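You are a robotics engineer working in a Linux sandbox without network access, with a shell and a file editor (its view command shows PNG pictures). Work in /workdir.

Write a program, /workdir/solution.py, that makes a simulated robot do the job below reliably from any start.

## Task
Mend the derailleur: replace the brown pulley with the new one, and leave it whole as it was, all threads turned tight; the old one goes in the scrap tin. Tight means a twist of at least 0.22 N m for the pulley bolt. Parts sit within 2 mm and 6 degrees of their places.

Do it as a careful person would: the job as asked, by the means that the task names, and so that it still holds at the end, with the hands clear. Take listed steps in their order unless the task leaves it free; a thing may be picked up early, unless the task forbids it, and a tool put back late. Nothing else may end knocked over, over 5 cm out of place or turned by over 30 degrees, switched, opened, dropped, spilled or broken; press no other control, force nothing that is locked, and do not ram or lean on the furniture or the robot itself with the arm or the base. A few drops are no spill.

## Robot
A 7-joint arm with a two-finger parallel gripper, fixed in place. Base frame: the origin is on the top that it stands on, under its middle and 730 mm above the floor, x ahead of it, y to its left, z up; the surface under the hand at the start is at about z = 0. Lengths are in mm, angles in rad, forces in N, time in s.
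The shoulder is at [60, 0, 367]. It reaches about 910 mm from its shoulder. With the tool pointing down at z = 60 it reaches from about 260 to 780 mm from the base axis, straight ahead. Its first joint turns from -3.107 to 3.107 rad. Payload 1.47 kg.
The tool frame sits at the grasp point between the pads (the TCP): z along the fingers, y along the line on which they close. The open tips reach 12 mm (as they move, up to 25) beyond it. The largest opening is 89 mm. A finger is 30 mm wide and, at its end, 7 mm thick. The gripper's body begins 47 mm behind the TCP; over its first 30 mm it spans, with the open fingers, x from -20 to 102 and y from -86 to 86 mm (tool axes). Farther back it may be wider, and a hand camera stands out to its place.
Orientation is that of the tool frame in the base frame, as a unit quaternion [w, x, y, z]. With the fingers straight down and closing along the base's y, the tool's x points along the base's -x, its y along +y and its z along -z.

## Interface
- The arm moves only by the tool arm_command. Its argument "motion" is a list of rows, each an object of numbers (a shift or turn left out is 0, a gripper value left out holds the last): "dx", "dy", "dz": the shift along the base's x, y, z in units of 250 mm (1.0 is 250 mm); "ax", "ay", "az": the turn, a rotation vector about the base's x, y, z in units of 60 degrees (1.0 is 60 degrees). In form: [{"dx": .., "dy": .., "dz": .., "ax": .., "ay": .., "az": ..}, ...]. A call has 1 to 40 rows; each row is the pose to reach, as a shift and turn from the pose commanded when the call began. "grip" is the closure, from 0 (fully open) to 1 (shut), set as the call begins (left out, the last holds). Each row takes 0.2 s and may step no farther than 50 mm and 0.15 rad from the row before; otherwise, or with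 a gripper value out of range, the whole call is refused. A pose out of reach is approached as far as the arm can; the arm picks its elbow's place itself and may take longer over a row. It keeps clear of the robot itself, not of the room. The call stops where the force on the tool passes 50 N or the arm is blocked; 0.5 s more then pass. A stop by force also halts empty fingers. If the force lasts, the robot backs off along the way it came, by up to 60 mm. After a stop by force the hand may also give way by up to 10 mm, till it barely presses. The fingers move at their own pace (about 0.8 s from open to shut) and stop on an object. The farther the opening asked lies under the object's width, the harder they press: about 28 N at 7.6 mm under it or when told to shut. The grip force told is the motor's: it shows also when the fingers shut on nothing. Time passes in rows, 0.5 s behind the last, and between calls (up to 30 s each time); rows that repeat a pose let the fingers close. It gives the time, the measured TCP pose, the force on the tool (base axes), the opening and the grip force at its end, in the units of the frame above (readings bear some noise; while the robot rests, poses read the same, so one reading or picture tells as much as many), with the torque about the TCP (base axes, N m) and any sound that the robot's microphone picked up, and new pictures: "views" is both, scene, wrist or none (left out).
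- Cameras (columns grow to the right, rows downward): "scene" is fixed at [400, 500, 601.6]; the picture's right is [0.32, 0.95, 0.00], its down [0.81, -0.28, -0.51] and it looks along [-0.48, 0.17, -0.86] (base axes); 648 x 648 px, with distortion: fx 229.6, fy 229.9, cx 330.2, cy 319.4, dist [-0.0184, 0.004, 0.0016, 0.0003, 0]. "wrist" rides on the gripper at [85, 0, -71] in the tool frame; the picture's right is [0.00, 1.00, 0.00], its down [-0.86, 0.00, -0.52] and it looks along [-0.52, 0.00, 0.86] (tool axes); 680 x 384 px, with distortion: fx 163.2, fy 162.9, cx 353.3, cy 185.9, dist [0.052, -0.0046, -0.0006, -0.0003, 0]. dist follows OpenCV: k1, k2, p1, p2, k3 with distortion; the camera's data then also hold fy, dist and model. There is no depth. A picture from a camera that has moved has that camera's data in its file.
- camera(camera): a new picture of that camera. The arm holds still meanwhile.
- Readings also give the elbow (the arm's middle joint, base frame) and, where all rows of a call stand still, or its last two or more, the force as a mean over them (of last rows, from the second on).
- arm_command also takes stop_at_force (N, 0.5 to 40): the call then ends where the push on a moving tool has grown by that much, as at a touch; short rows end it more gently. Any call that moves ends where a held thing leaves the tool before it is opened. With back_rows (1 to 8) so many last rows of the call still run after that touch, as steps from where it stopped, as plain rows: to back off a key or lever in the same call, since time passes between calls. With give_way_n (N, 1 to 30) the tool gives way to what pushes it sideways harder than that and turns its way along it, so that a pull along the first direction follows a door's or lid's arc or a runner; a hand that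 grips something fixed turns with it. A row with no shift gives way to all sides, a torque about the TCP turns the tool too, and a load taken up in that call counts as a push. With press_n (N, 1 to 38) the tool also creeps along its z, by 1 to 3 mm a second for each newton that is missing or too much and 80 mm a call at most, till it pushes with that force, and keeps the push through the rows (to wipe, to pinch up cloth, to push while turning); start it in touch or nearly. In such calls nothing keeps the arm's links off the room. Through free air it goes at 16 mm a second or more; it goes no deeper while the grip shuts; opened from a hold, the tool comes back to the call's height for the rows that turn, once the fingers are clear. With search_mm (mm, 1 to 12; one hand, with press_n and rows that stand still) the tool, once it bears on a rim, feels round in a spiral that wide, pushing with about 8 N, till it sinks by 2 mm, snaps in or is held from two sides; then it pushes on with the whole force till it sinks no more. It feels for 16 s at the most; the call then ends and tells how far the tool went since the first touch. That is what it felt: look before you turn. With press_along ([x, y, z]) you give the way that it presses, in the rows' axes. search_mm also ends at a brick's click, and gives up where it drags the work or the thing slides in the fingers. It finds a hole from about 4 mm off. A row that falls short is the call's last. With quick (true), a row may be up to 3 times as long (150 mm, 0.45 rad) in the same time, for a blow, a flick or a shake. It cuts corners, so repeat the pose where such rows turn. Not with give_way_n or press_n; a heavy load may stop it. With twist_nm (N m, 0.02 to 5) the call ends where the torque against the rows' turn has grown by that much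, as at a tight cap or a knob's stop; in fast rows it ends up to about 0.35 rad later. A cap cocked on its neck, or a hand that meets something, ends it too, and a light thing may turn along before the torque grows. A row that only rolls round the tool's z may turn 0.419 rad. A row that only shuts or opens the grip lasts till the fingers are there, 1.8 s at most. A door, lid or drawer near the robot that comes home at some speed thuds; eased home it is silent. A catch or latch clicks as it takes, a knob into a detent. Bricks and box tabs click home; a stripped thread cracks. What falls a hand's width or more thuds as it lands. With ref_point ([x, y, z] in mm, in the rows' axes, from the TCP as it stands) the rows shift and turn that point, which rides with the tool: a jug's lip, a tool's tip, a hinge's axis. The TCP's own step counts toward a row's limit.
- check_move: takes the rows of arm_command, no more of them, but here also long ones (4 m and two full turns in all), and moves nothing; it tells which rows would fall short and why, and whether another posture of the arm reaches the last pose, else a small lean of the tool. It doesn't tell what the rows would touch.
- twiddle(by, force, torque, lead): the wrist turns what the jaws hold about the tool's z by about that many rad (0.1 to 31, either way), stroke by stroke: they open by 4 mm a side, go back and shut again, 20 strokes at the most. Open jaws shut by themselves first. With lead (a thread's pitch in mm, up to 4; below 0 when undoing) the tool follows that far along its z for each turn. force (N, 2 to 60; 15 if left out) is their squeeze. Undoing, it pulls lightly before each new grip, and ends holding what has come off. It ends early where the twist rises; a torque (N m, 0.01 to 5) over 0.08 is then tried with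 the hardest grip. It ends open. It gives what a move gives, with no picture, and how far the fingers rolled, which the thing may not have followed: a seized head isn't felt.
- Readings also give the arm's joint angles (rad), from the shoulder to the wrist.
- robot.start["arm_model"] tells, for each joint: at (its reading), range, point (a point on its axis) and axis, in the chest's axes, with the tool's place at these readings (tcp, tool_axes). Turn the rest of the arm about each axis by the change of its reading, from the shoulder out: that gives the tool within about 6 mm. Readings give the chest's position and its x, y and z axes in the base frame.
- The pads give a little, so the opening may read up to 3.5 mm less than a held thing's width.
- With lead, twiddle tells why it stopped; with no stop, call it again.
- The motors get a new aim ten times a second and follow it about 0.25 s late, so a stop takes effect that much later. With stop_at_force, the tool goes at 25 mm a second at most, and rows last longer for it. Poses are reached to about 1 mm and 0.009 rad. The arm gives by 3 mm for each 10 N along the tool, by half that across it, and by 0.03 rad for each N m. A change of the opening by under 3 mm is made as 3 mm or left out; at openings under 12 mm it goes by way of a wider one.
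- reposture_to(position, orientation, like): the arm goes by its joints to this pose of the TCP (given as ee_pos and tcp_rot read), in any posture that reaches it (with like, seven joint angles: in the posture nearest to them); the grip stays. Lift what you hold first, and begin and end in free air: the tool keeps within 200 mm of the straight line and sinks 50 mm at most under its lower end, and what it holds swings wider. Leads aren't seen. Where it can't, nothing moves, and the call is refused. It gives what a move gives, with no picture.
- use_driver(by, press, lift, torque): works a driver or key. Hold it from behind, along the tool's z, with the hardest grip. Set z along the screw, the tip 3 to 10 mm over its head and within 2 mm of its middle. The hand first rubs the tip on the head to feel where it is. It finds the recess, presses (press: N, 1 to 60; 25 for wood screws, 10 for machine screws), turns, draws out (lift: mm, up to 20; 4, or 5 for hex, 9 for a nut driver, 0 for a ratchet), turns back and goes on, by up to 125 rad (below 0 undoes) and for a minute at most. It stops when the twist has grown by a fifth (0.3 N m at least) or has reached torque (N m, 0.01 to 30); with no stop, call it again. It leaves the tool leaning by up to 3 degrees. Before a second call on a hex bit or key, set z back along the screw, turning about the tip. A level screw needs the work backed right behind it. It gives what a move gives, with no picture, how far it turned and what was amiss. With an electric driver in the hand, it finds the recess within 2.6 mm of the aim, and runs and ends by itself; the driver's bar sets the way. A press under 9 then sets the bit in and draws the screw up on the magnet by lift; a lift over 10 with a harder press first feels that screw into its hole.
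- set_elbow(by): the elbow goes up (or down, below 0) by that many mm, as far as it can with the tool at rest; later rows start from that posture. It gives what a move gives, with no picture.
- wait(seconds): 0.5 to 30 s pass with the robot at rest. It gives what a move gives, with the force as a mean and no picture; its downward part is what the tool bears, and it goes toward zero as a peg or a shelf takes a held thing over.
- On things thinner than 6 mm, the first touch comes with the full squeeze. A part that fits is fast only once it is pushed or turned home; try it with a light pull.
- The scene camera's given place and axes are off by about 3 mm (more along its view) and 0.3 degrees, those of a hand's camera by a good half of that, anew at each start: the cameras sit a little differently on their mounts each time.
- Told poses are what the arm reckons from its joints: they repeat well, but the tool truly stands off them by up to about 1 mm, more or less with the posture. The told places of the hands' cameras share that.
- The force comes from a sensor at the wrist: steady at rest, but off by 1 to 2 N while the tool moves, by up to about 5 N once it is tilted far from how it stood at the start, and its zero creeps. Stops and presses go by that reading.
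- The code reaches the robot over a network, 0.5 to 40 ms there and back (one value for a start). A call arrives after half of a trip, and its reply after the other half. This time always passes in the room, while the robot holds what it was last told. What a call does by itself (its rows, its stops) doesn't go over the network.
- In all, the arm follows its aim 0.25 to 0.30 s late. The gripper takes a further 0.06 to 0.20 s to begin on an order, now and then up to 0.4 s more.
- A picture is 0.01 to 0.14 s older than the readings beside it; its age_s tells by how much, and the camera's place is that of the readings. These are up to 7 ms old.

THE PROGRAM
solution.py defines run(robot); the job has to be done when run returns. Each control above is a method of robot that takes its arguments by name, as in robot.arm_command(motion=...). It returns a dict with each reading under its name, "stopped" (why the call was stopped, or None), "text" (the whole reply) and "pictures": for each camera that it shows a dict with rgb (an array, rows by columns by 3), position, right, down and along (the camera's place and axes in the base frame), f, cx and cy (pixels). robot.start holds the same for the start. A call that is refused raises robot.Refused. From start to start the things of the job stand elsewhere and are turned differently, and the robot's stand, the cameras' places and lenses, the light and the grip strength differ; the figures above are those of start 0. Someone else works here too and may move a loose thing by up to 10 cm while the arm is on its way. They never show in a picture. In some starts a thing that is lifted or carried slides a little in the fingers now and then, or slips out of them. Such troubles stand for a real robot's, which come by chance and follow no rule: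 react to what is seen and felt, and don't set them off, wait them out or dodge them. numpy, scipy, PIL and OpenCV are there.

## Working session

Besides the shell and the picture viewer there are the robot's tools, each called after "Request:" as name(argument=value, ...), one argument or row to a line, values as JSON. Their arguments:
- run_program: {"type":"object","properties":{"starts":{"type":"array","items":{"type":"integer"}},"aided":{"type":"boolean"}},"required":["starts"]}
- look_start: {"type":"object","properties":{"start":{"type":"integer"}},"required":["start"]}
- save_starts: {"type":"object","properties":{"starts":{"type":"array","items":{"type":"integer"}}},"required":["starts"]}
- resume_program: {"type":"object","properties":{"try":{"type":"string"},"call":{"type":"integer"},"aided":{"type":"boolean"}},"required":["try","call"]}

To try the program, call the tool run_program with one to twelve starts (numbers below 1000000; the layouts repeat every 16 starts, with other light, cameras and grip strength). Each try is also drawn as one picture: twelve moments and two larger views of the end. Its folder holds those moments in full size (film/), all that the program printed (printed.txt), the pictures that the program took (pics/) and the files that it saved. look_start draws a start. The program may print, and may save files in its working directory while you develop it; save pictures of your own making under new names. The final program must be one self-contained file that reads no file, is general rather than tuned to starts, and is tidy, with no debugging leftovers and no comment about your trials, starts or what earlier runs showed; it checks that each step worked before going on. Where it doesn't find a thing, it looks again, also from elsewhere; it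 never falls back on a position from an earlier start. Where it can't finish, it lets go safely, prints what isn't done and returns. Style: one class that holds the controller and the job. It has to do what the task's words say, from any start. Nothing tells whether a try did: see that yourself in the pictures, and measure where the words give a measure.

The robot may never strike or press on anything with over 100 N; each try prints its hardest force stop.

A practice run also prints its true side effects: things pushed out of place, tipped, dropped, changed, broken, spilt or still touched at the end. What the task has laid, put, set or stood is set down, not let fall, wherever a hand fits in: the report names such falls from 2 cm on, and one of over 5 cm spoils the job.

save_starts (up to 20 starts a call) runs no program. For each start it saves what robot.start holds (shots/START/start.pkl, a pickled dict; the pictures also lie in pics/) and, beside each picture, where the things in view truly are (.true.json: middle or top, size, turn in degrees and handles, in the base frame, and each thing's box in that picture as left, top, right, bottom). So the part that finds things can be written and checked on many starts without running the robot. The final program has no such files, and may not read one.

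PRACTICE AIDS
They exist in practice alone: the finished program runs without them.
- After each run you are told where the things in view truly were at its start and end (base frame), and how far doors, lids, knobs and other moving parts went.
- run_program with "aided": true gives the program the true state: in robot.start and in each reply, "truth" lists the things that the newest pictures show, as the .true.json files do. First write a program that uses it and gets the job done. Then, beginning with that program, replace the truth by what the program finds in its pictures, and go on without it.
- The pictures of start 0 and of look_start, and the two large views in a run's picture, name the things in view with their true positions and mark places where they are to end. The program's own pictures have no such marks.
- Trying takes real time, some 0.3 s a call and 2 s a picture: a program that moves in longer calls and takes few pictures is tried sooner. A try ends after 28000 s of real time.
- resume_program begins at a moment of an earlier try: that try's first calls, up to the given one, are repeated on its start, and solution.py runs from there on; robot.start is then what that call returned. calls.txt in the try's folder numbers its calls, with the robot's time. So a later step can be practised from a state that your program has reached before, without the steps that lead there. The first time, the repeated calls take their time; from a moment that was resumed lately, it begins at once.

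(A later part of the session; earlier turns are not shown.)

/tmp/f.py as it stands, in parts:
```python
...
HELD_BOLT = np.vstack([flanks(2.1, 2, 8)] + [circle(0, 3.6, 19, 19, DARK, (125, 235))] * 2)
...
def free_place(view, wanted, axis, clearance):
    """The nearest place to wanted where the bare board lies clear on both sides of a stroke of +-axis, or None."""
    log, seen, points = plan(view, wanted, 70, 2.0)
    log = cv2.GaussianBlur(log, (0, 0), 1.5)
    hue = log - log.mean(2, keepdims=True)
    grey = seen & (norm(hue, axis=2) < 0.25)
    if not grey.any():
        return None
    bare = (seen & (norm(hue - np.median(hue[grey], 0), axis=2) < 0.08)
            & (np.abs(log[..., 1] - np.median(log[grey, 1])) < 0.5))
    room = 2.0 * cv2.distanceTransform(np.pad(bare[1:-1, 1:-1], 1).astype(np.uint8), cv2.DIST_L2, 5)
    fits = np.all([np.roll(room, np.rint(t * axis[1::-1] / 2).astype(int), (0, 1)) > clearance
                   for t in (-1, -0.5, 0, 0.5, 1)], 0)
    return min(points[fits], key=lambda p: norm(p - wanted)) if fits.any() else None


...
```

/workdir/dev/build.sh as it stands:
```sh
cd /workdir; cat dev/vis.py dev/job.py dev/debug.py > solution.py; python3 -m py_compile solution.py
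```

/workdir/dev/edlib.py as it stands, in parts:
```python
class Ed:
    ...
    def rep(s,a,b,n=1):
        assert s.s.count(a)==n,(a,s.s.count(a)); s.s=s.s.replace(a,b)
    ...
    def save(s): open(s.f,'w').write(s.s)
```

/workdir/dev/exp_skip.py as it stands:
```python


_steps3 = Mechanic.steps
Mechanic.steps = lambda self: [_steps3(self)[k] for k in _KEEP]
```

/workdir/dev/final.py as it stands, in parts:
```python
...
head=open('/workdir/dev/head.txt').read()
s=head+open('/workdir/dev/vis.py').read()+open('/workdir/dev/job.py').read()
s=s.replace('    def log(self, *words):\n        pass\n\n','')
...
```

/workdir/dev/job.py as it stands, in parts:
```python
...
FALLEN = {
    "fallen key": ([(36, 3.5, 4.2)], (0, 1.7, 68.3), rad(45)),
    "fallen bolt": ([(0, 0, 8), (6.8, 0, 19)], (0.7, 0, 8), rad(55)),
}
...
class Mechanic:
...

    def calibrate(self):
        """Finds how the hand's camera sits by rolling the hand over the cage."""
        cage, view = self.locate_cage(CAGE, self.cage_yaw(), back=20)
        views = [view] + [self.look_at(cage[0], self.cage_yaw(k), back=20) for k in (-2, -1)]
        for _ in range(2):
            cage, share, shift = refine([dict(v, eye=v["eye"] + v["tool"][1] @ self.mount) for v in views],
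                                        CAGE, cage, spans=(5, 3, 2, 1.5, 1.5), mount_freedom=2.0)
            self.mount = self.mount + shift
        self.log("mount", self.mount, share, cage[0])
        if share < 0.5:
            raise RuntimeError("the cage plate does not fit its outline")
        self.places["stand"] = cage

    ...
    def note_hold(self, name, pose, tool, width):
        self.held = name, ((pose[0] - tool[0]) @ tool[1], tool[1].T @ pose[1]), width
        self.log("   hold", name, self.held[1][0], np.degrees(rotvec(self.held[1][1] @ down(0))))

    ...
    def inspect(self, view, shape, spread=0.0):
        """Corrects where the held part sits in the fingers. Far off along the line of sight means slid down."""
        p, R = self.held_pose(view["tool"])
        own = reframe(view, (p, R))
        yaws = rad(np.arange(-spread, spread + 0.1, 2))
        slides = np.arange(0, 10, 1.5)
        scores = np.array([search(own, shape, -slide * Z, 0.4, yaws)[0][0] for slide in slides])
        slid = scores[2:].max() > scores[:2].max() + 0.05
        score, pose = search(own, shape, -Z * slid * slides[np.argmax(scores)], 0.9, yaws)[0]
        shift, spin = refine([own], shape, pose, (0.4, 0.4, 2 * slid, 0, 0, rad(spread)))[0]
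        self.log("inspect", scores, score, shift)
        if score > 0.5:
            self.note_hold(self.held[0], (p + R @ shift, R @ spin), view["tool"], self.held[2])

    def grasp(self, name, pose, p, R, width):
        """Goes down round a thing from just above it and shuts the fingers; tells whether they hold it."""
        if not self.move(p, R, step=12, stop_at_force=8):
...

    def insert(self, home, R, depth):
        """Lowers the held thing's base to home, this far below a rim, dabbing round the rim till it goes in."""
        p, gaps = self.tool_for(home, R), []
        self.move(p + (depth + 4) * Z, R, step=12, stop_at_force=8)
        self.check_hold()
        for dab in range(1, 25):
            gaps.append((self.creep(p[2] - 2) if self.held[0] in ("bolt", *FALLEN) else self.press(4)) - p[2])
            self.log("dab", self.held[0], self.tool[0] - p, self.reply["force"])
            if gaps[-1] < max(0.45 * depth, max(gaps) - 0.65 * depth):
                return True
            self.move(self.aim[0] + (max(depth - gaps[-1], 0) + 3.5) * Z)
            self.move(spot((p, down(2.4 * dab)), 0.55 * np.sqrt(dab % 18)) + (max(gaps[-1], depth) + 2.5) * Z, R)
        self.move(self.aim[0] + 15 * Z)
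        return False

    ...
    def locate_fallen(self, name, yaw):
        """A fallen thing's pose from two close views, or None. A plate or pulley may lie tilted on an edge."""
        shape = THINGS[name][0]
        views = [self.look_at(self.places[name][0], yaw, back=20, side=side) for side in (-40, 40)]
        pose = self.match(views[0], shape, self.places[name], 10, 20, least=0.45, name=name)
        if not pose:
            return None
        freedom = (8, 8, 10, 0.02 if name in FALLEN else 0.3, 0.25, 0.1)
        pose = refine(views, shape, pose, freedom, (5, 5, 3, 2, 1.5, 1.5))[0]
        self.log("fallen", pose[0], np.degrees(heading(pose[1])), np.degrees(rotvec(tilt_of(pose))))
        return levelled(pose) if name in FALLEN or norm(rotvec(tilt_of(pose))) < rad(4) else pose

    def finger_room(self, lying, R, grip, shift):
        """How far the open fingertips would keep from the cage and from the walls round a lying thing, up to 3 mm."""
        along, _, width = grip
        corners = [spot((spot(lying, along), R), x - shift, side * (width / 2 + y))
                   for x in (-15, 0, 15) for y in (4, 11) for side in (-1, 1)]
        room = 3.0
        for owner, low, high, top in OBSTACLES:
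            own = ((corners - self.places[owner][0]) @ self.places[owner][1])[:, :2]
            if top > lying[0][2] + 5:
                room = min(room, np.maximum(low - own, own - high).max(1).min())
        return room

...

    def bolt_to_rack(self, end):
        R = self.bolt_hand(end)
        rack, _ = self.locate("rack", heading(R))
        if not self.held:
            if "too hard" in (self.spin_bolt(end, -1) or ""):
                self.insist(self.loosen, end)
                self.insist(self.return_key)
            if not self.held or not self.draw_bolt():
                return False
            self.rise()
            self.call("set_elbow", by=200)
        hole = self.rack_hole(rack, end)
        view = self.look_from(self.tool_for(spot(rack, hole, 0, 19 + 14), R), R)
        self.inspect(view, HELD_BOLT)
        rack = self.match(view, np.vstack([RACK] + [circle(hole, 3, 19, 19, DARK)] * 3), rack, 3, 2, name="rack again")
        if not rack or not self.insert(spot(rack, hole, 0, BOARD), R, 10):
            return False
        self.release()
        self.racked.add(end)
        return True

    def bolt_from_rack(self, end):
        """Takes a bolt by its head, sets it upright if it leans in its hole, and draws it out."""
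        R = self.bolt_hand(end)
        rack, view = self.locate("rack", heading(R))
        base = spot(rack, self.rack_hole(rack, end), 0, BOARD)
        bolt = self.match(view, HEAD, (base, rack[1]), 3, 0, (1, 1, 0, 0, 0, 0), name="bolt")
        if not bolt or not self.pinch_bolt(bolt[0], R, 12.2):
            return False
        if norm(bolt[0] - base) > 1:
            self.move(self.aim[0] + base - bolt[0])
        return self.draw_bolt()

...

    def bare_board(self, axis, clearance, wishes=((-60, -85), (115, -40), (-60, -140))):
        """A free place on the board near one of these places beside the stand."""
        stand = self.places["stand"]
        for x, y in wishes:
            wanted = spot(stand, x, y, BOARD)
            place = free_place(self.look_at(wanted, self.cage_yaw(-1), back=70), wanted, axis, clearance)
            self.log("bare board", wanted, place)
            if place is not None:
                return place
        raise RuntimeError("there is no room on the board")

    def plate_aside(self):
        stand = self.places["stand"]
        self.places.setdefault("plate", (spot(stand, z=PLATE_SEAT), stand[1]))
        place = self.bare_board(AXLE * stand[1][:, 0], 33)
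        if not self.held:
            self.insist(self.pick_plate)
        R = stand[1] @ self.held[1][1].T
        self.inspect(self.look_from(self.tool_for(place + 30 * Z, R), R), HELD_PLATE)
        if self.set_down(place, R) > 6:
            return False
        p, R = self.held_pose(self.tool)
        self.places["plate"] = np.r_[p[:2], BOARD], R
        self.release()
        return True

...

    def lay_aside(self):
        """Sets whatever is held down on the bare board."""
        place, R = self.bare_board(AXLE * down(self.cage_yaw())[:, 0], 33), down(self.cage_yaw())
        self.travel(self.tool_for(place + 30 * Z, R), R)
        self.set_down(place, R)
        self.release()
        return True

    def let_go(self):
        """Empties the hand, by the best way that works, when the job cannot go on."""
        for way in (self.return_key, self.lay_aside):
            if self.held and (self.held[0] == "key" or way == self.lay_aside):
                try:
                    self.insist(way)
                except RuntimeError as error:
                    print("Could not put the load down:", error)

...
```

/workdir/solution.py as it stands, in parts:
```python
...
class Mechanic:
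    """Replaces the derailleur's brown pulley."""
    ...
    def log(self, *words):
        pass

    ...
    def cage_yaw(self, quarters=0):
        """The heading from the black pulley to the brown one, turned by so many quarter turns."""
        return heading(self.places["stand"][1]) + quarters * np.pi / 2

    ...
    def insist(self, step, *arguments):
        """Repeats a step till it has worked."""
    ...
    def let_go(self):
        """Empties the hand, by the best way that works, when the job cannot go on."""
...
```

```bash
cd /workdir; python3 - <<'E'
import sys; sys.path.insert(0,'dev')
from edlib import Ed
e=Ed('dev/job.py')
e.rep('''        freedom = (8, 8, 10, 0.02 if name in FALLEN else 0.3, 0.25, 0.1)
''','''        freedom = (8, 8, 1 if name == "fallen bolt" else 10, 0.02 if name in FALLEN else 0.3, 0.25, 0.1)
''')
e.rep("up to 3 mm.","up to 2 mm.")
e.rep("        room = 3.0\n","        room = 2.0\n")
e.rep('''            self.note_hold(self.held[0], (p + R @ shift, R @ spin), view["tool"], self.held[2])

''','''            self.note_hold(self.held[0], (p + R @ shift, R @ spin), view["tool"], self.held[2])
        return score > 0.5

''')
e.rep('''    def bolt_to_rack(self, end):''','''    def holds_bolt_straight(self, view):
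        """Checks the held bolt. One that sits askew in the fingers is laid down, to be taken afresh."""
        if not self.inspect(view, HELD_BOLT):
            self.lay_aside()
        return bool(self.held)

    def bolt_to_rack(self, end):''')
e.rep('''        self.inspect(view, HELD_BOLT)
        rack = ''','''        if not self.holds_bolt_straight(view):
            return False
        rack = ''')
e.rep('''        self.inspect(view, HELD_BOLT)
        cage = ''','''        if not self.holds_bolt_straight(view):
            return False
        cage = ''')
e.rep("(base, rack[1]), 3, 0, (1, 1","(base, rack[1]), 6, 0, (1, 1")
# lay_aside belongs with the other ways of holding
i=e.s.index('    def lay_aside'); j=e.s.index('    def let_go'); body=e.s[i:j]; e.s=e.s[:i]+e.s[j:]
i=e.s.index('    def bare_board'); j=e.s.index('    def plate_aside'); board=e.s[i:j]; e.s=e.s[:i]+e.s[j:]
e.rep('    def insert(self, home', body+'    def insert(self, home')
e.rep('    def calibrate(self)', board+'    def calibrate(self)')
e.save()
E
python3 dev/final.py /tmp/f.py; sh dev/build.sh; cat dev/exp_skip.py >> solution.py; echo "_KEEP=[0,4,5]" >> solution.py; grep -n "^6[01][0-9] " runs/047_start92/calls.txt | tr '\n' ';'
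```

```text
unused in search {'score'}
1292 lines
600:600 1193.6 s arm_command;601:601 1195.1 s arm_command;602:602 1198.1 s arm_command;603:603 1199.4 s arm_command;604:604 1200.4 s arm_command;605:605 1201.8 s arm_command;606:606 1202.8 s arm_command;607:607 1203.8 s arm_command;608:608 1204.6 s arm_command;609:609 1206.2 s arm_command;610:610 1207.2 s arm_command;611:611 1208.4 s arm_command;612:612 1258.5 s twiddle;613:613 1259.9 s arm_command;614:614 1260.7 s arm_command;615:615 1261.9 s set_elbow;616:616 1268.5 s arm_command;617:617 1271.8 s arm_command;618:618 1272.8 s arm_command;619:619 1273.8 s arm_command;
```

Request:
resume_program(
  try="047_start92",
  call=618,
)

```text
start 92: the program ran to its end; ended at 1608 s after 143 calls; force stops 0; side effects: none; picture: runs/048_start92/film.png
truly, at the start (base frame, mm): black pulley middle [268.0, 524.0, 68.0], turned 135.0 degrees; new pulley middle [194.0, 739.0, 23.0], turned 135.0 degrees; cage plate middle [244.0, 548.0, 77.0], turned 135.0 degrees; pulley bolt middle [268.0, 524.0, 70.0], turned 135.0 degrees; pulley bolt middle [220.0, 572.0, 70.0], turned 135.0 degrees; brown pulley middle [220.0, 572.0, 68.0], turned 135.0 degrees; scrap tin top [456.0, 449.0, 13.0], turned 135.0 degrees; derailleur leaflet middle [132.0, 258.0, 133.0], turned 141.0 degrees
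truly, at the end (base frame, mm): black pulley middle [267.0, 525.0, 68.0], turned 133.0 degrees; new pulley middle [194.0, 739.0, 23.0], turned 135.0 degrees; cage plate middle [243.0, 549.0, 77.0], turned 135.0 degrees; pulley bolt middle [342.0, 647.0, 19.0], turned 75.0 degrees; pulley bolt middle [314.0, 676.0, 19.0], turned 120.0 degrees; brown pulley middle [219.0, 573.0, 68.0], turned 134.0 degrees; scrap tin top [456.0, 449.0, 13.0], turned 135.0 degrees; repair board middle [272.0, 577.0, 22.0], turned 135.0 degrees; clamped derailleur middle [248.0, 519.0, 38.0], turned 135.0 degrees; tee handle hex key middle [81.0, 667.0, 58.0], turned 135.0 degrees; scrap tin middle [456.0, 449.0, 21.0], turned 135.0 degrees
The pulley is replaced and both bolts are tight.
```

```bash
cd /workdir; d=$(ls -d runs/* | tail -1); echo $d; sed -n '/STEP 4/,$p' $d/log.txt | cut -c1-130 | grep -v "match stand\|match rack\|match cage\|survey\|hold\|bare\|STOP" | awk '/find bolt/{l=$0;n=1;next} n{print l;n=0} {print}' | head -60
```

```text
runs/048_start92
21/5 === STEP 4 bolt_to_rack [1.00] t 1269.30
25/7 match head 0.39 [220.3 571.5] [0.00 -0.13] -0.00
27/8 match head 0.39 [220.5 571.1] [-0.56 0.11] 0.00
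36/10 match bolt 0.87 [316.9 676.9] [-0.70 -2.69] 0.00
41/10 grasp bolt [-0.07 0.12 0.34] 0.00 [-0.20 0.30 0.40] 23.00
59/18 find bolt 0.88 fallen bolt [396.7 514.4 10.8]
65/21 match fallen bolt 0.97 [397.5 512.9] [-1.54 -0.36] -1.83
65/21 fallen [397.1 513.1 10.6] 104.29 [3.66 1.14 0.01]
65/21 ways [8.00 0.00 2.00] [8.00 11.0 2.00] [8.00 -11.0 2.00] [8.00 13.5 2.00] [8.00 -13.5 2.00]
69/21 crept 8 0 [0.26 -0.51 -1.12] [1.38 1.01 -0.49 1.52 0.62 0.77 1.96]
71/21 grasp fallen bolt [0.07 -0.34 -0.25] 8.00 [-0.30 0.10 0.10] 28.10
83/23 match fallen bolt 0.98 [368.7 556.3] [1.49 0.31] 0.04
83/23 fallen [368.7 556.1 9.54] 134.20 [-2.86 -2.86 0.00]
87/23 crept 8 -15 [0.91 -0.81 0.13] [0.34 1.25 0.63 1.42 0.50 0.80 -2.12]
89/23 grasp fallen bolt [-0.30 0.10 -0.40] 8.00 [-0.30 0.30 0.30] 27.90
92/23 joints [1.44 0.95 0.02 1.22 -0.39 1.30 -0.73]
94/23 dab fallen bolt [-0.47 0.25 -1.94] [-0.30 0.40 0.90]
98/23 RETRY bolt_to_rack
103/25 match head 0.96 [218.9 572.0] [0.08 0.64] -0.00
108/25 grasp bolt [-0.07 -0.63 0.07] 8.00 [0.30 -0.70 0.50] 28.20
109/25 twiddle 1433.00 it has come off its thread and is still held 36.40 [0.23 0.87 41.8] 8.00 -3.67
115/26 inspect [0.87 0.65 0.36 0.27 0.10 0.02 0.08] 0.93 [-1.05 -0.18 0.00]
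117/26 dab bolt [-0.27 -0.33 -1.27] [0.00 0.50 0.60]
119/26 === STEP 5 bolt_to_rack [-1.00] t 1456.60
124/28 match head 0.96 [267.9 525.3] [0.50 -1.13] 0.00
129/28 grasp bolt [-0.59 -0.01 -0.23] 8.40 [-0.40 -0.30 0.20] 27.70
130/28 twiddle 1530.60  36.10 [0.21 1.09 38.5] 14.40 -14.00
132/28 twiddle 1582.20 it has come off its thread and is still held 36.30 [0.41 1.09 42.4] 8.00 -13.09
138/29 inspect [0.72 0.44 0.33 0.29 0.07 0.02 0.09] 0.85 [-0.61 0.17 0.00]
140/29 dab bolt [-0.20 0.10 -0.91] [0.00 0.70 0.70]
```

```bash
cd /workdir; cat > dev/exp_force.py <<'E'


_inspect, _once = Mechanic.inspect, [1]


def _failing_inspect(self, *a):
    seen = _inspect(self, *a)
    if _once:
        _once.pop()
        self.log("=== forced askew")
        return False
    return seen


def _give_up(self):
    self.insist(self.take_key)
    self.let_go()
    self.log("=== key let go", self.held)
    self.insist(self.pick_pulley, "new pulley", self.cage_yaw())
    raise RuntimeError("forced")


Mechanic.inspect = _failing_inspect
_steps4 = Mechanic.steps
Mechanic.steps = lambda self: [_steps4(self)[k] for k in (0, 4)] + [("give up", lambda: _give_up(self))]
E
sh dev/build.sh; cat dev/exp_force.py >> solution.py
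```

```text
(no output)
```

Request:
resume_program(
  try="042_start92",
  call=108,
)

```text
start 92: the program ran to its end; ended at 746 s after 262 calls; force stops 0; side effects: none; picture: runs/049_start92/film.png
truly, at the start (base frame, mm): black pulley middle [268.0, 524.0, 68.0], turned 135.0 degrees; new pulley middle [194.0, 739.0, 23.0], turned 135.0 degrees; cage plate middle [244.0, 548.0, 77.0], turned 135.0 degrees; pulley bolt middle [268.0, 524.0, 70.0], turned 135.0 degrees; pulley bolt middle [220.0, 572.0, 70.0], turned 135.0 degrees; brown pulley middle [220.0, 572.0, 68.0], turned 135.0 degrees; scrap tin top [456.0, 449.0, 13.0], turned 135.0 degrees; derailleur leaflet middle [132.0, 258.0, 133.0], turned 141.0 degrees
truly, at the end (base frame, mm): black pulley middle [268.0, 524.0, 68.0], turned 135.0 degrees; new pulley middle [347.0, 566.0, 13.0], turned 144.0 degrees; cage plate middle [243.0, 548.0, 77.0], turned 135.0 degrees; pulley bolt middle [268.0, 524.0, 70.0], turned 169.0 degrees; pulley bolt middle [315.0, 676.0, 19.0], turned -116.0 degrees; brown pulley middle [220.0, 573.0, 68.0], turned 134.0 degrees; scrap tin top [456.0, 449.0, 13.0], turned 135.0 degrees; clamped derailleur middle [249.0, 518.0, 38.0], turned 135.0 degrees; repair board middle [272.0, 577.0, 22.0], turned 135.0 degrees; scrap tin middle [456.0, 449.0, 21.0], turned 135.0 degrees; tee handle hex key middle [79.0, 668.0, 58.0], turned 135.0 degrees; derailleur leaflet middle [132.0, 258.0, 133.0], turned 141.0 degrees
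Trying again: the upturned bolt slipped out of the fingers
Stopped: forced
Not done: give up
```

```bash
cd /workdir; d=$(ls -d runs/* | tail -1); echo $d; sed -n '/forced askew/,$p' $d/log.txt | cut -c1-130 | grep -v "match stand\|match rack\|match cage\|survey\|hold\|bare\|STOP\|key" | awk '/find bolt/{l=$0;n=1;next} n{print l;n=0} {print}' | head -40
```

```text
runs/049_start92
148/28 === forced askew
157/29 RETRY bolt_to_rack
162/31 match head 0.45 [219.8 571.3] [-0.27 -0.05] -0.00
164/32 match head 0.41 [219.8 571.2] [-0.43 0.10] 0.00
173/34 match bolt 0.85 [315.0 675.6] [-0.26 -0.61] -0.00
178/34 grasp bolt [0.25 0.18 -0.06] 0.00 [0.00 0.40 0.20] 22.90
184/36 find bolt 0.94 bolt [346.2 564.9 9.00]
186/37 match bolt 0.98 [346.3 564.8] [0.11 -0.05] 0.00
191/37 grasp bolt [0.20 0.12 0.64] 8.00 [0.50 0.90 1.40] 27.50
195/38 inspect [0.86 0.78 0.54 0.35 0.23 0.11 -0.01] 0.91 [-1.13 -0.84 0.00]
197/38 dab bolt [-0.09 -0.16 -0.51] [0.40 -0.50 -0.80]
199/38 RETRY bolt_to_rack
204/40 match head 0.95 [219.0 571.9] [0.34 1.54] -0.00
209/40 grasp bolt [-0.26 -0.13 0.07] 8.00 [-0.40 0.30 0.20] 27.60
210/40 twiddle 656.40 it has come off its thread and is still held 36.40 [-0.16 -0.53 41.9] 8.00 -3.67
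216/41 inspect [0.95 0.76 0.56 0.36 0.28 0.12 0.04] 0.96 [-0.67 -0.39 0.00]
218/41 dab bolt [-0.08 -0.06 -1.38] [-0.20 -0.30 0.90]
223/42 match block 0.76 [80.9 668.1] [-1.68 -1.43] -0.14
233/44 match block 0.89 [80.7 668.6] [0.51 -0.21] -0.07
236/45 match block again 0.93 [81.1 668.1] [-0.69 0.10] 0.25
245/46 match new pulley 0.97 [194.4 738.9] [2.05 -0.43] -1.82
249/47 match pulley again 0.92 [194.3 739.1] [-0.13 0.18] 0.22
251/47 grasp new pulley [0.45 -0.55 0.28] 44.80 [-0.20 0.20 0.50] 27.60
```

```bash
cd /workdir; cp dev/job.py dev/job_v8.py; cp dev/vis.py dev/vis_v8.py; sh dev/build.sh; tail -3 solution.py; cat dev/sum.py
```

```text
    _out.flush()
    pickle.dump(_views, open("views.pkl", "wb"))
    pickle.dump(_states, open("states.pkl", "wb"))
import sys,re,glob
for f in sorted(sum((glob.glob('runs/%s*/log.txt'%a) for a in sys.argv[1:]),[])):
    out=[];n=0;last=None
    def flush():
        global n
        if n: out.append('%s%d'%(what[0].upper(),n)); n=0
    for l in open(f):
        m=re.search(r' dab (\w+)',l)
        if m: n+=1; what=m[1]; continue
        if 'STOP' in l and n: continue
        flush()
        m=re.search(r'=== STEP (\d+)',l)
        if m: out.append('/'+m[1]+':')
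        m=re.search(r'grasp key .* (\S+)$',l)
        if m: last=None; F=m[1]
        m=re.search(r'hold key \[\S+ \S+ (\S+)\]',l)
        if m:
            z=float(m[1])
            if last is None: last=z
            if abs(z-last)>2.5: out.append('k%+d'%round(z-last)); last=z
        m=re.search(r' seat (\d+) .*stopped',l)
        if m: out.append('s'+m[1])
        m=re.search(r'RETRY (\w+)',l)
        if m: out.append('R('+m[1]+')')
        m=re.search(r'SLIP the (\w+)',l)
        if m: out.append('SLIP('+m[1]+')')
        m=re.search(r' inspect \[.*\] (\S+) \[(\S+) (\S+) (\S+)\]',l)
        if m and (float(m[1])<0.6 or abs(float(m[4]))>1): out.append('insp(%s,%s)'%(m[1],m[4]))
        if ' survey ' in l and len(out)>1: out.append('survey:'+l.split()[2])
        if 'Traceback' in l: out.append('CRASH')
        if 'SOUND' in l: out.append(l.split('heard:')[-1].strip())
        m=re.search(r'END t (\S+)',l)
        if m: out.append('END '+m[1])
    flush()
    s=' '.join(out); s=re.sub(r'/\d+: (?=/|END)','',s)
    print(f[5:].split('/')[0],'F'+F,s[:260])
```

Request:
run_program(
  starts=[97,98,99,100,101,102,103,104,105,106,107,108],
)

```text
start 97: the program ran to its end; ended at 1066 s after 413 calls; force stops 0; side effects: none; picture: runs/050_start97/film.png
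truly, at the start (base frame, mm): black pulley middle [339.0, 453.0, 68.0], turned 135.0 degrees; new pulley middle [265.0, 668.0, 23.0], turned 135.0 degrees; cage plate middle [314.0, 477.0, 77.0], turned 135.0 degrees; pulley bolt middle [339.0, 453.0, 70.0], turned 135.0 degrees; pulley bolt middle [290.0, 501.0, 70.0], turned 135.0 degrees; brown pulley middle [290.0, 501.0, 68.0], turned 135.0 degrees; scrap tin top [527.0, 379.0, 13.0], turned 135.0 degrees; derailleur leaflet middle [217.0, 242.0, 133.0], turned 135.0 degrees; scrap tin middle [527.0, 379.0, 21.0], turned 135.0 degrees
truly, at the end (base frame, mm): black pulley middle [339.0, 454.0, 68.0], turned 137.0 degrees; new pulley middle [291.0, 502.0, 68.0], turned 138.0 degrees; cage plate middle [314.0, 478.0, 77.0], turned 135.0 degrees; brown pulley middle [525.0, 379.0, 17.0], turned 35.0 degrees; tee handle hex key middle [152.0, 599.0, 58.0], turned 135.0 degrees; repair board middle [343.0, 506.0, 22.0], turned 135.0 degrees; clamped derailleur middle [320.0, 448.0, 38.0], turned 135.0 degrees; derailleur leaflet middle [217.0, 242.0, 133.0], turned 135.0 degrees
The pulley is replaced and both bolts are tight.

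start 98: the program ran to its end; ended at 1034 s after 394 calls; force stops 0; side effects: none; picture: runs/050_start98/film.png
truly, at the start (base frame, mm): black pulley middle [268.0, 524.0, 68.0], turned 135.0 degrees; new pulley middle [194.0, 739.0, 23.0], turned 135.0 degrees; cage plate middle [244.0, 548.0, 77.0], turned 135.0 degrees; brown pulley middle [220.0, 572.0, 68.0], turned 135.0 degrees; scrap tin top [456.0, 449.0, 13.0], turned 135.0 degrees; derailleur leaflet middle [179.0, 256.0, 133.0], turned 135.0 degrees; tee handle hex key middle [82.0, 669.0, 58.0], turned 135.0 degrees; clamped derailleur middle [249.0, 518.0, 38.0], turned 135.0 degrees
truly, at the end (base frame, mm): black pulley middle [268.0, 525.0, 68.0], turned 135.0 degrees; new pulley middle [220.0, 573.0, 68.0], turned 135.0 degrees; cage plate middle [244.0, 549.0, 77.0], turned 135.0 degrees; brown pulley middle [455.0, 451.0, 17.0], turned 35.0 degrees; scrap tin top [456.0, 449.0, 13.0], turned 135.0 degrees; tee handle hex key middle [81.0, 667.0, 58.0], turned 134.0 degrees; repair board middle [272.0, 577.0, 22.0], turned 135.0 degrees; clamped derailleur middle [250.0, 519.0, 38.0], turned 135.0 degrees; derailleur leaflet middle [179.0, 256.0, 133.0], turned 135.0 degrees
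The pulley is replaced and both bolts are tight.

start 99: the program ran to its end; ended at 1025 s after 390 calls; force stops 0; side effects: none; picture: runs/050_start99/film.png
truly, at the start (base frame, mm): black pulley middle [268.0, 524.0, 68.0], turned 135.0 degrees; new pulley middle [194.0, 739.0, 23.0], turned 135.0 degrees; cage plate middle [244.0, 548.0, 77.0], turned 135.0 degrees; brown pulley middle [220.0, 572.0, 68.0], turned 135.0 degrees; scrap tin top [456.0, 449.0, 13.0], turned 135.0 degrees; tee handle hex key middle [82.0, 669.0, 58.0], turned 135.0 degrees; linen napkin middle [-474.0, 660.0, 131.0], its own corners [[-478.0, 429.0, 132.0], [-260.0, 641.0, 134.0], [-465.0, 870.0, 131.0], [-684.0, 658.0, 131.0]], 100% lying open
truly, at the end (base frame, mm): black pulley middle [268.0, 525.0, 68.0], turned 134.0 degrees; new pulley middle [220.0, 573.0, 68.0], turned 85.0 degrees; cage plate middle [244.0, 549.0, 77.0], turned 135.0 degrees; brown pulley middle [456.0, 450.0, 17.0], turned 35.0 degrees; scrap tin top [456.0, 449.0, 13.0], turned 135.0 degrees; tee handle hex key middle [80.0, 668.0, 58.0], turned 135.0 degrees; repair board middle [272.0, 577.0, 22.0], turned 135.0 degrees; clamped derailleur middle [250.0, 519.0, 38.0], turned 135.0 degrees; derailleur leaflet middle [135.0, 270.0, 133.0], turned 130.0 degrees
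The pulley is replaced and both bolts are tight.

start 100: the program ran to its end; ended at 1082 s after 465 calls; force stops 0; side effects: none; picture: runs/050_start100/film.png
truly, at the start (base frame, mm): black pulley middle [303.0, 489.0, 68.0], turned 135.0 degrees; new pulley middle [230.0, 704.0, 23.0], turned 135.0 degrees; cage plate middle [279.0, 513.0, 77.0], turned 135.0 degrees; brown pulley middle [255.0, 537.0, 68.0], turned 135.0 degrees; scrap tin top [491.0, 414.0, 13.0], turned 135.0 degrees; tee handle hex key middle [117.0, 634.0, 58.0], turned 135.0 degrees; derailleur leaflet middle [172.0, 238.0, 133.0], turned 144.0 degrees; clamped derailleur middle [284.0, 483.0, 38.0], turned 135.0 degrees; repair board middle [307.0, 541.0, 22.0], turned 135.0 degrees
truly, at the end (base frame, mm): black pulley middle [303.0, 490.0, 68.0], turned 132.0 degrees; new pulley middle [255.0, 538.0, 68.0], turned 135.0 degrees; cage plate middle [279.0, 514.0, 77.0], turned 135.0 degrees; pulley bolt middle [256.0, 538.0, 70.0], turned 80.0 degrees; brown pulley middle [492.0, 415.0, 17.0], turned 34.0 degrees; scrap tin top [491.0, 414.0, 13.0], turned 135.0 degrees; tee handle hex key middle [116.0, 632.0, 58.0], turned 135.0 degrees; repair board middle [308.0, 541.0, 22.0], turned 135.0 degrees; clamped derailleur middle [285.0, 483.0, 38.0], turned 135.0 degrees; derailleur leaflet middle [172.0, 238.0, 133.0], turned 144.0 degrees
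Trying again: the plate slipped out of the fingers
The pulley is replaced and both bolts are tight.

start 101: the program ran to its end; ended at 1035 s after 424 calls; force stops 0; side effects: none; picture: runs/050_start101/film.png
truly, at the start (base frame, mm): black pulley middle [339.0, 383.0, 68.0], turned 135.0 degrees; new pulley middle [265.0, 598.0, 23.0], turned 135.0 degrees; cage plate middle [315.0, 407.0, 77.0], turned 135.0 degrees; pulley bolt middle [339.0, 383.0, 70.0], turned 135.0 degrees; pulley bolt middle [291.0, 431.0, 70.0], turned 135.0 degrees; brown pulley middle [291.0, 431.0, 68.0], turned 135.0 degrees; scrap tin top [527.0, 308.0, 13.0], turned 135.0 degrees; scrap tin middle [527.0, 308.0, 21.0], turned 135.0 degrees; clamped derailleur middle [320.0, 377.0, 38.0], turned 135.0 degrees; derailleur leaflet middle [265.0, 95.0, 137.0], turned 114.0 degrees; repair board middle [343.0, 435.0, 22.0], turned 135.0 degrees; tee handle hex key middle [153.0, 528.0, 58.0], turned 135.0 degrees
truly, at the end (base frame, mm): black pulley middle [338.0, 384.0, 68.0], turned 136.0 degrees; new pulley middle [290.0, 432.0, 68.0], turned 135.0 degrees; cage plate middle [314.0, 408.0, 77.0], turned 135.0 degrees; pulley bolt middle [291.0, 432.0, 70.0], turned 87.0 degrees; brown pulley middle [524.0, 309.0, 17.0], turned 34.0 degrees; scrap tin top [527.0, 308.0, 13.0], turned 135.0 degrees; tee handle hex key middle [152.0, 528.0, 58.0], turned 135.0 degrees; repair board middle [343.0, 435.0, 22.0], turned 135.0 degrees; clamped derailleur middle [320.0, 378.0, 38.0], turned 135.0 degrees
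The pulley is replaced and both bolts are tight.

start 102: the program ran to its end; ended at 1114 s after 461 calls; force stops 0; side effects: none; picture: runs/050_start102/film.png
truly, at the start (base frame, mm): black pulley middle [268.0, 524.0, 68.0], turned 135.0 degrees; new pulley middle [194.0, 739.0, 23.0], turned 135.0 degrees; cage plate middle [244.0, 548.0, 77.0], turned 135.0 degrees; pulley bolt middle [268.0, 524.0, 70.0], turned 135.0 degrees; pulley bolt middle [220.0, 572.0, 70.0], turned 135.0 degrees; brown pulley middle [220.0, 572.0, 68.0], turned 135.0 degrees; scrap tin top [456.0, 449.0, 13.0], turned 135.0 degrees; derailleur leaflet middle [158.0, 258.0, 133.0], turned 140.0 degrees; clamped derailleur middle [249.0, 518.0, 38.0], turned 135.0 degrees; scrap tin middle [456.0, 449.0, 21.0], turned 135.0 degrees; repair board middle [272.0, 576.0, 22.0], turned 135.0 degrees; tee handle hex key middle [82.0, 669.0, 58.0], turned 135.0 degrees
truly, at the end (base frame, mm): black pulley middle [268.0, 525.0, 68.0], turned 128.0 degrees; new pulley middle [220.0, 573.0, 68.0], turned 135.0 degrees; cage plate middle [243.0, 549.0, 77.0], turned 135.0 degrees; pulley bolt middle [220.0, 573.0, 70.0], turned 71.0 degrees; brown pulley middle [455.0, 450.0, 17.0], turned 33.0 degrees; scrap tin top [456.0, 449.0, 13.0], turned 135.0 degrees; tee handle hex key middle [82.0, 668.0, 58.0], turned 134.0 degrees; repair board middle [272.0, 577.0, 22.0], turned 135.0 degrees; clamped derailleur middle [249.0, 519.0, 38.0], turned 135.0 degrees; derailleur leaflet middle [158.0, 258.0, 133.0], turned 140.0 degrees
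Trying again: the plate slipped out of the fingers
The pulley is replaced and both bolts are tight.

start 103: the program ran to its end; ended at 1049 s after 444 calls; force stops 0; side effects: none; picture: runs/050_start103/film.png
truly, at the start (base frame, mm): black pulley middle [339.0, 453.0, 68.0], turned 135.0 degrees; new pulley middle [265.0, 668.0, 23.0], turned 135.0 degrees; cage plate middle [314.0, 477.0, 77.0], turned 135.0 degrees; brown pulley middle [290.0, 501.0, 68.0], turned 135.0 degrees; scrap tin top [527.0, 379.0, 13.0], turned 135.0 degrees; tee handle hex key middle [153.0, 599.0, 58.0], turned 135.0 degrees; derailleur leaflet middle [178.0, 226.0, 133.0], turned 141.0 degrees; clamped derailleur middle [320.0, 447.0, 38.0], turned 135.0 degrees; repair board middle [343.0, 506.0, 22.0], turned 135.0 degrees
truly, at the end (base frame, mm): black pulley middle [336.0, 454.0, 68.0], turned 136.0 degrees; new pulley middle [287.0, 501.0, 68.0], turned 138.0 degrees; cage plate middle [311.0, 477.0, 77.0], turned 136.0 degrees; pulley bolt middle [288.0, 501.0, 70.0], turned 82.0 degrees; brown pulley middle [527.0, 380.0, 17.0], turned 34.0 degrees; scrap tin top [527.0, 379.0, 13.0], turned 135.0 degrees; tee handle hex key middle [151.0, 597.0, 58.0], turned 136.0 degrees; repair board middle [343.0, 506.0, 22.0], turned 135.0 degrees; clamped derailleur middle [318.0, 448.0, 38.0], turned 136.0 degrees; derailleur leaflet middle [178.0, 226.0, 133.0], turned 141.0 degrees
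The pulley is replaced and both bolts are tight.

start 104: the program ran to its end; ended at 1063 s after 402 calls; force stops 0; side effects: none; picture: runs/050_start104/film.png
truly, at the start (base frame, mm): black pulley middle [339.0, 453.0, 68.0], turned 135.0 degrees; new pulley middle [265.0, 668.0, 23.0], turned 135.0 degrees; cage plate middle [314.0, 477.0, 77.0], turned 135.0 degrees; pulley bolt middle [290.0, 501.0, 70.0], turned 135.0 degrees; brown pulley middle [290.0, 501.0, 68.0], turned 135.0 degrees; scrap tin top [527.0, 379.0, 13.0], turned 135.0 degrees; derailleur leaflet middle [235.0, 214.0, 133.0], turned 136.0 degrees; clamped derailleur middle [320.0, 447.0, 38.0], turned 135.0 degrees; repair board middle [343.0, 506.0, 22.0], turned 135.0 degrees; scrap tin middle [527.0, 379.0, 21.0], turned 135.0 degrees; tee handle hex key middle [153.0, 599.0, 58.0], turned 135.0 degrees
truly, at the end (base frame, mm): black pulley middle [339.0, 454.0, 68.0], turned 137.0 degrees; new pulley middle [291.0, 502.0, 68.0], turned 140.0 degrees; cage plate middle [315.0, 478.0, 77.0], turned 135.0 degrees; brown pulley middle [526.0, 379.0, 17.0], turned 35.0 degrees; scrap tin top [527.0, 379.0, 13.0], turned 135.0 degrees; tee handle hex key middle [151.0, 598.0, 58.0], turned 134.0 degrees; repair board middle [343.0, 506.0, 22.0], turned 135.0 degrees; clamped derailleur middle [321.0, 448.0, 38.0], turned 135.0 degrees; derailleur leaflet middle [235.0, 214.0, 133.0], turned 136.0 degrees
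The pulley is replaced and both bolts are tight.

start 105: the program ran to its end; ended at 1048 s after 394 calls; force stops 0; side effects: none; picture: runs/050_start105/film.png
truly, at the start (base frame, mm): black pulley middle [339.0, 453.0, 68.0], turned 135.0 degrees; new pulley middle [265.0, 668.0, 23.0], turned 135.0 degrees; cage plate middle [314.0, 477.0, 77.0], turned 135.0 degrees; brown pulley middle [290.0, 501.0, 68.0], turned 135.0 degrees; scrap tin top [527.0, 379.0, 13.0], turned 135.0 degrees; tee handle hex key middle [153.0, 599.0, 58.0], turned 135.0 degrees; clamped derailleur middle [320.0, 447.0, 38.0], turned 135.0 degrees; repair board middle [343.0, 506.0, 22.0], turned 135.0 degrees; derailleur leaflet middle [230.0, 222.0, 133.0], turned 137.0 degrees
truly, at the end (base frame, mm): black pulley middle [339.0, 454.0, 68.0], turned 136.0 degrees; new pulley middle [291.0, 503.0, 68.0], turned 139.0 degrees; cage plate middle [315.0, 479.0, 77.0], turned 135.0 degrees; pulley bolt middle [291.0, 502.0, 70.0], turned 82.0 degrees; brown pulley middle [527.0, 379.0, 17.0], turned 36.0 degrees; scrap tin top [527.0, 379.0, 13.0], turned 135.0 degrees; tee handle hex key middle [151.0, 598.0, 58.0], turned 135.0 degrees; repair board middle [343.0, 506.0, 22.0], turned 135.0 degrees; clamped derailleur middle [320.0, 448.0, 38.0], turned 135.0 degrees; derailleur leaflet middle [230.0, 222.0, 133.0], turned 137.0 degrees
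The pulley is replaced and both bolts are tight.

start 106: the program ran to its end; ended at 1077 s after 419 calls; force stops 0; side effects: none; picture: runs/050_start106/film.png
truly, at the start (base frame, mm): black pulley middle [339.0, 383.0, 68.0], turned 135.0 degrees; new pulley middle [265.0, 598.0, 23.0], turned 135.0 degrees; cage plate middle [315.0, 407.0, 77.0], turned 135.0 degrees; pulley bolt middle [339.0, 383.0, 70.0], turned 135.0 degrees; pulley bolt middle [290.0, 431.0, 70.0], turned 135.0 degrees; brown pulley middle [290.0, 431.0, 68.0], turned 135.0 degrees; scrap tin top [527.0, 308.0, 13.0], turned 135.0 degrees; clamped derailleur middle [320.0, 377.0, 38.0], turned 135.0 degrees; repair board middle [343.0, 435.0, 22.0], turned 135.0 degrees; scrap tin middle [527.0, 308.0, 21.0], turned 135.0 degrees; derailleur leaflet middle [271.0, 66.0, 133.0], turned 120.0 degrees; tee handle hex key middle [153.0, 528.0, 58.0], turned 135.0 degrees
truly, at the end (base frame, mm): black pulley middle [338.0, 384.0, 68.0], turned 136.0 degrees; new pulley middle [290.0, 432.0, 68.0], turned 136.0 degrees; cage plate middle [314.0, 408.0, 77.0], turned 135.0 degrees; brown pulley middle [525.0, 308.0, 17.0], turned 36.0 degrees; scrap tin top [527.0, 308.0, 13.0], turned 135.0 degrees; tee handle hex key middle [152.0, 527.0, 58.0], turned 135.0 degrees; repair board middle [343.0, 435.0, 22.0], turned 135.0 degrees; clamped derailleur middle [320.0, 378.0, 38.0], turned 135.0 degrees
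The pulley is replaced and both bolts are tight.

start 107: the program ran to its end; ended at 970 s after 388 calls; force stops 0; side effects: none; picture: runs/050_start107/film.png
truly, at the start (base frame, mm): black pulley middle [339.0, 453.0, 68.0], turned 135.0 degrees; new pulley middle [265.0, 668.0, 23.0], turned 135.0 degrees; cage plate middle [314.0, 477.0, 77.0], turned 135.0 degrees; brown pulley middle [290.0, 501.0, 68.0], turned 135.0 degrees; scrap tin top [527.0, 379.0, 13.0], turned 135.0 degrees; tee handle hex key middle [153.0, 598.0, 58.0], turned 135.0 degrees; derailleur leaflet middle [180.0, 188.0, 133.0], turned 127.0 degrees; clamped derailleur middle [320.0, 447.0, 38.0], turned 135.0 degrees; repair board middle [343.0, 506.0, 22.0], turned 135.0 degrees; scrap tin middle [527.0, 379.0, 21.0], turned 135.0 degrees
truly, at the end (base frame, mm): black pulley middle [338.0, 454.0, 68.0], turned 133.0 degrees; new pulley middle [290.0, 502.0, 68.0], turned 136.0 degrees; cage plate middle [314.0, 478.0, 77.0], turned 135.0 degrees; pulley bolt middle [291.0, 502.0, 70.0], turned 81.0 degrees; brown pulley middle [526.0, 380.0, 17.0], turned 35.0 degrees; scrap tin top [527.0, 379.0, 13.0], turned 135.0 degrees; tee handle hex key middle [153.0, 598.0, 58.0], turned 135.0 degrees; repair board middle [343.0, 506.0, 22.0], turned 135.0 degrees; clamped derailleur middle [320.0, 448.0, 38.0], turned 135.0 degrees; derailleur leaflet middle [180.0, 188.0, 133.0], turned 127.0 degrees
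The pulley is replaced and both bolts are tight.

start 108: the program ran to its end; ended at 982 s after 382 calls; force stops 0; side effects: none; picture: runs/050_start108/film.png
truly, at the start (base frame, mm): black pulley middle [268.0, 524.0, 68.0], turned 135.0 degrees; new pulley middle [194.0, 739.0, 23.0], turned 135.0 degrees; cage plate middle [244.0, 548.0, 77.0], turned 135.0 degrees; brown pulley middle [220.0, 572.0, 68.0], turned 135.0 degrees; scrap tin top [456.0, 449.0, 13.0], turned 135.0 degrees; tee handle hex key middle [82.0, 669.0, 58.0], turned 135.0 degrees; linen napkin middle [-474.0, 660.0, 131.0], its own corners [[-478.0, 429.0, 132.0], [-260.0, 641.0, 134.0], [-465.0, 870.0, 131.0], [-684.0, 658.0, 131.0]], 100% lying open; derailleur leaflet middle [132.0, 258.0, 133.0], turned 141.0 degrees
truly, at the end (base frame, mm): black pulley middle [267.0, 525.0, 68.0], turned 132.0 degrees; new pulley middle [219.0, 573.0, 68.0], turned 133.0 degrees; cage plate middle [243.0, 550.0, 77.0], turned 135.0 degrees; pulley bolt middle [220.0, 573.0, 70.0], turned 51.0 degrees; brown pulley middle [455.0, 450.0, 17.0], turned 36.0 degrees; scrap tin top [456.0, 449.0, 13.0], turned 135.0 degrees; tee handle hex key middle [82.0, 670.0, 58.0], turned 135.0 degrees; repair board middle [272.0, 577.0, 22.0], turned 135.0 degrees; clamped derailleur middle [249.0, 519.0, 38.0], turned 135.0 degrees; derailleur leaflet middle [132.0, 258.0, 133.0], turned 141.0 degrees
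The pulley is replaced and both bolts are tight.
```

```bash
cd /workdir; python3 dev/sum.py 050
```

```text
050_start100 F22.60 /1: s2 /2: s0 /3: K1 /4: B1 /5: B1 /6: SLIP(plate) /8: N1 /9: insp(0.53,0.00) P1 /10: B1 /12: B1 /14: k+6 s0 /15: s0 /16: K15 END 1080.60
050_start101 F28.00 /1: s0 /2: s0 /3: k+7 K1 /4: R(bolt_to_rack) B8 /5: B3 /8: N2 /9: insp(0.56,0.00) P1 /10: B1 /12: B1 /14: s0 /15: s0 /16: K1 END 1033.80
050_start102 F27.90 /1: k+6 s2 /2: s0 /3: K1 /4: B1 /5: B1 /6: SLIP(plate) survey:plate survey:plate survey:plate survey:plate R(pick_plate) /8: N1 /9: P2 /10: B1 /12: B1 /14: k+5 s0 /15: k+4 s2 /16: K1 END 1113.10
050_start103 F27.90 /1: s0 /2: s0 /3: K1 /4: B1 /5: B3 /8: N3 /9: P1 /10: B1 /12: B1 /14: s0 R(tighten) s0 /15: s0 /16: K1 END 1048.10
050_start104 F28.00 /1: s0 /2: s0 /3: K1 /4: B1 /5: B1 /8: N1 /9: P1 /10: B1 /12: B1 /14: s5 /15: s0 /16: K1 END 1061.30
050_start105 F25.60 /1: s0 /2: s0 /3: K1 /4: B1 /5: B1 /8: N1 /9: insp(0.66,-3.43) P1 /10: B1 /12: B1 /14: s2 /15: s0 /16: k+5 K2 END 1046.80
050_start106 F28.00 /1: s0 /2: s0 /3: K1 /4: B1 /5: B1 /8: N1 /9: P1 /10: B2 /12: B1 /14: s5 /15: s2 /16: K1 END 1075.80
050_start107 F28.70 /1: s0 /2: s0 /3: K1 /4: B1 /5: insp(0.97,-1.25) B1 /8: N1 /9: P2 /10: B1 /12: B1 /14: s0 /15: s0 /16: K1 END 968.30
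050_start108 F27.70 /1: s0 /2: s0 /3: K1 /4: B1 /5: B1 /8: N1 /9: P1 /10: B1 /12: B1 /14: s0 /15: s0 /16: K1 END 980.70
050_start97 F27.80 /1: s0 /2: s0 /3: K1 /4: B1 /5: B1 /8: N1 /9: survey:plate R(pick_plate) P1 /10: B1 /12: B1 /14: s2 /15: s2 /16: K1 END 1064.60
050_start98 F27.90 /1: s0 /2: s0 /3: K1 /4: B1 /5: B5 /8: N1 /9: P1 /10: B1 /12: B1 /14: s0 /15: s0 /16: K1 END 1033.20
050_start99 F28.00 /1: s0 /2: s0 /3: K1 /4: B1 /5: B1 /8: N1 /9: insp(0.58,0.00) P1 /10: B1 /12: B1 /14: s0 /15: s2 /16: K1 END 1023.50
```

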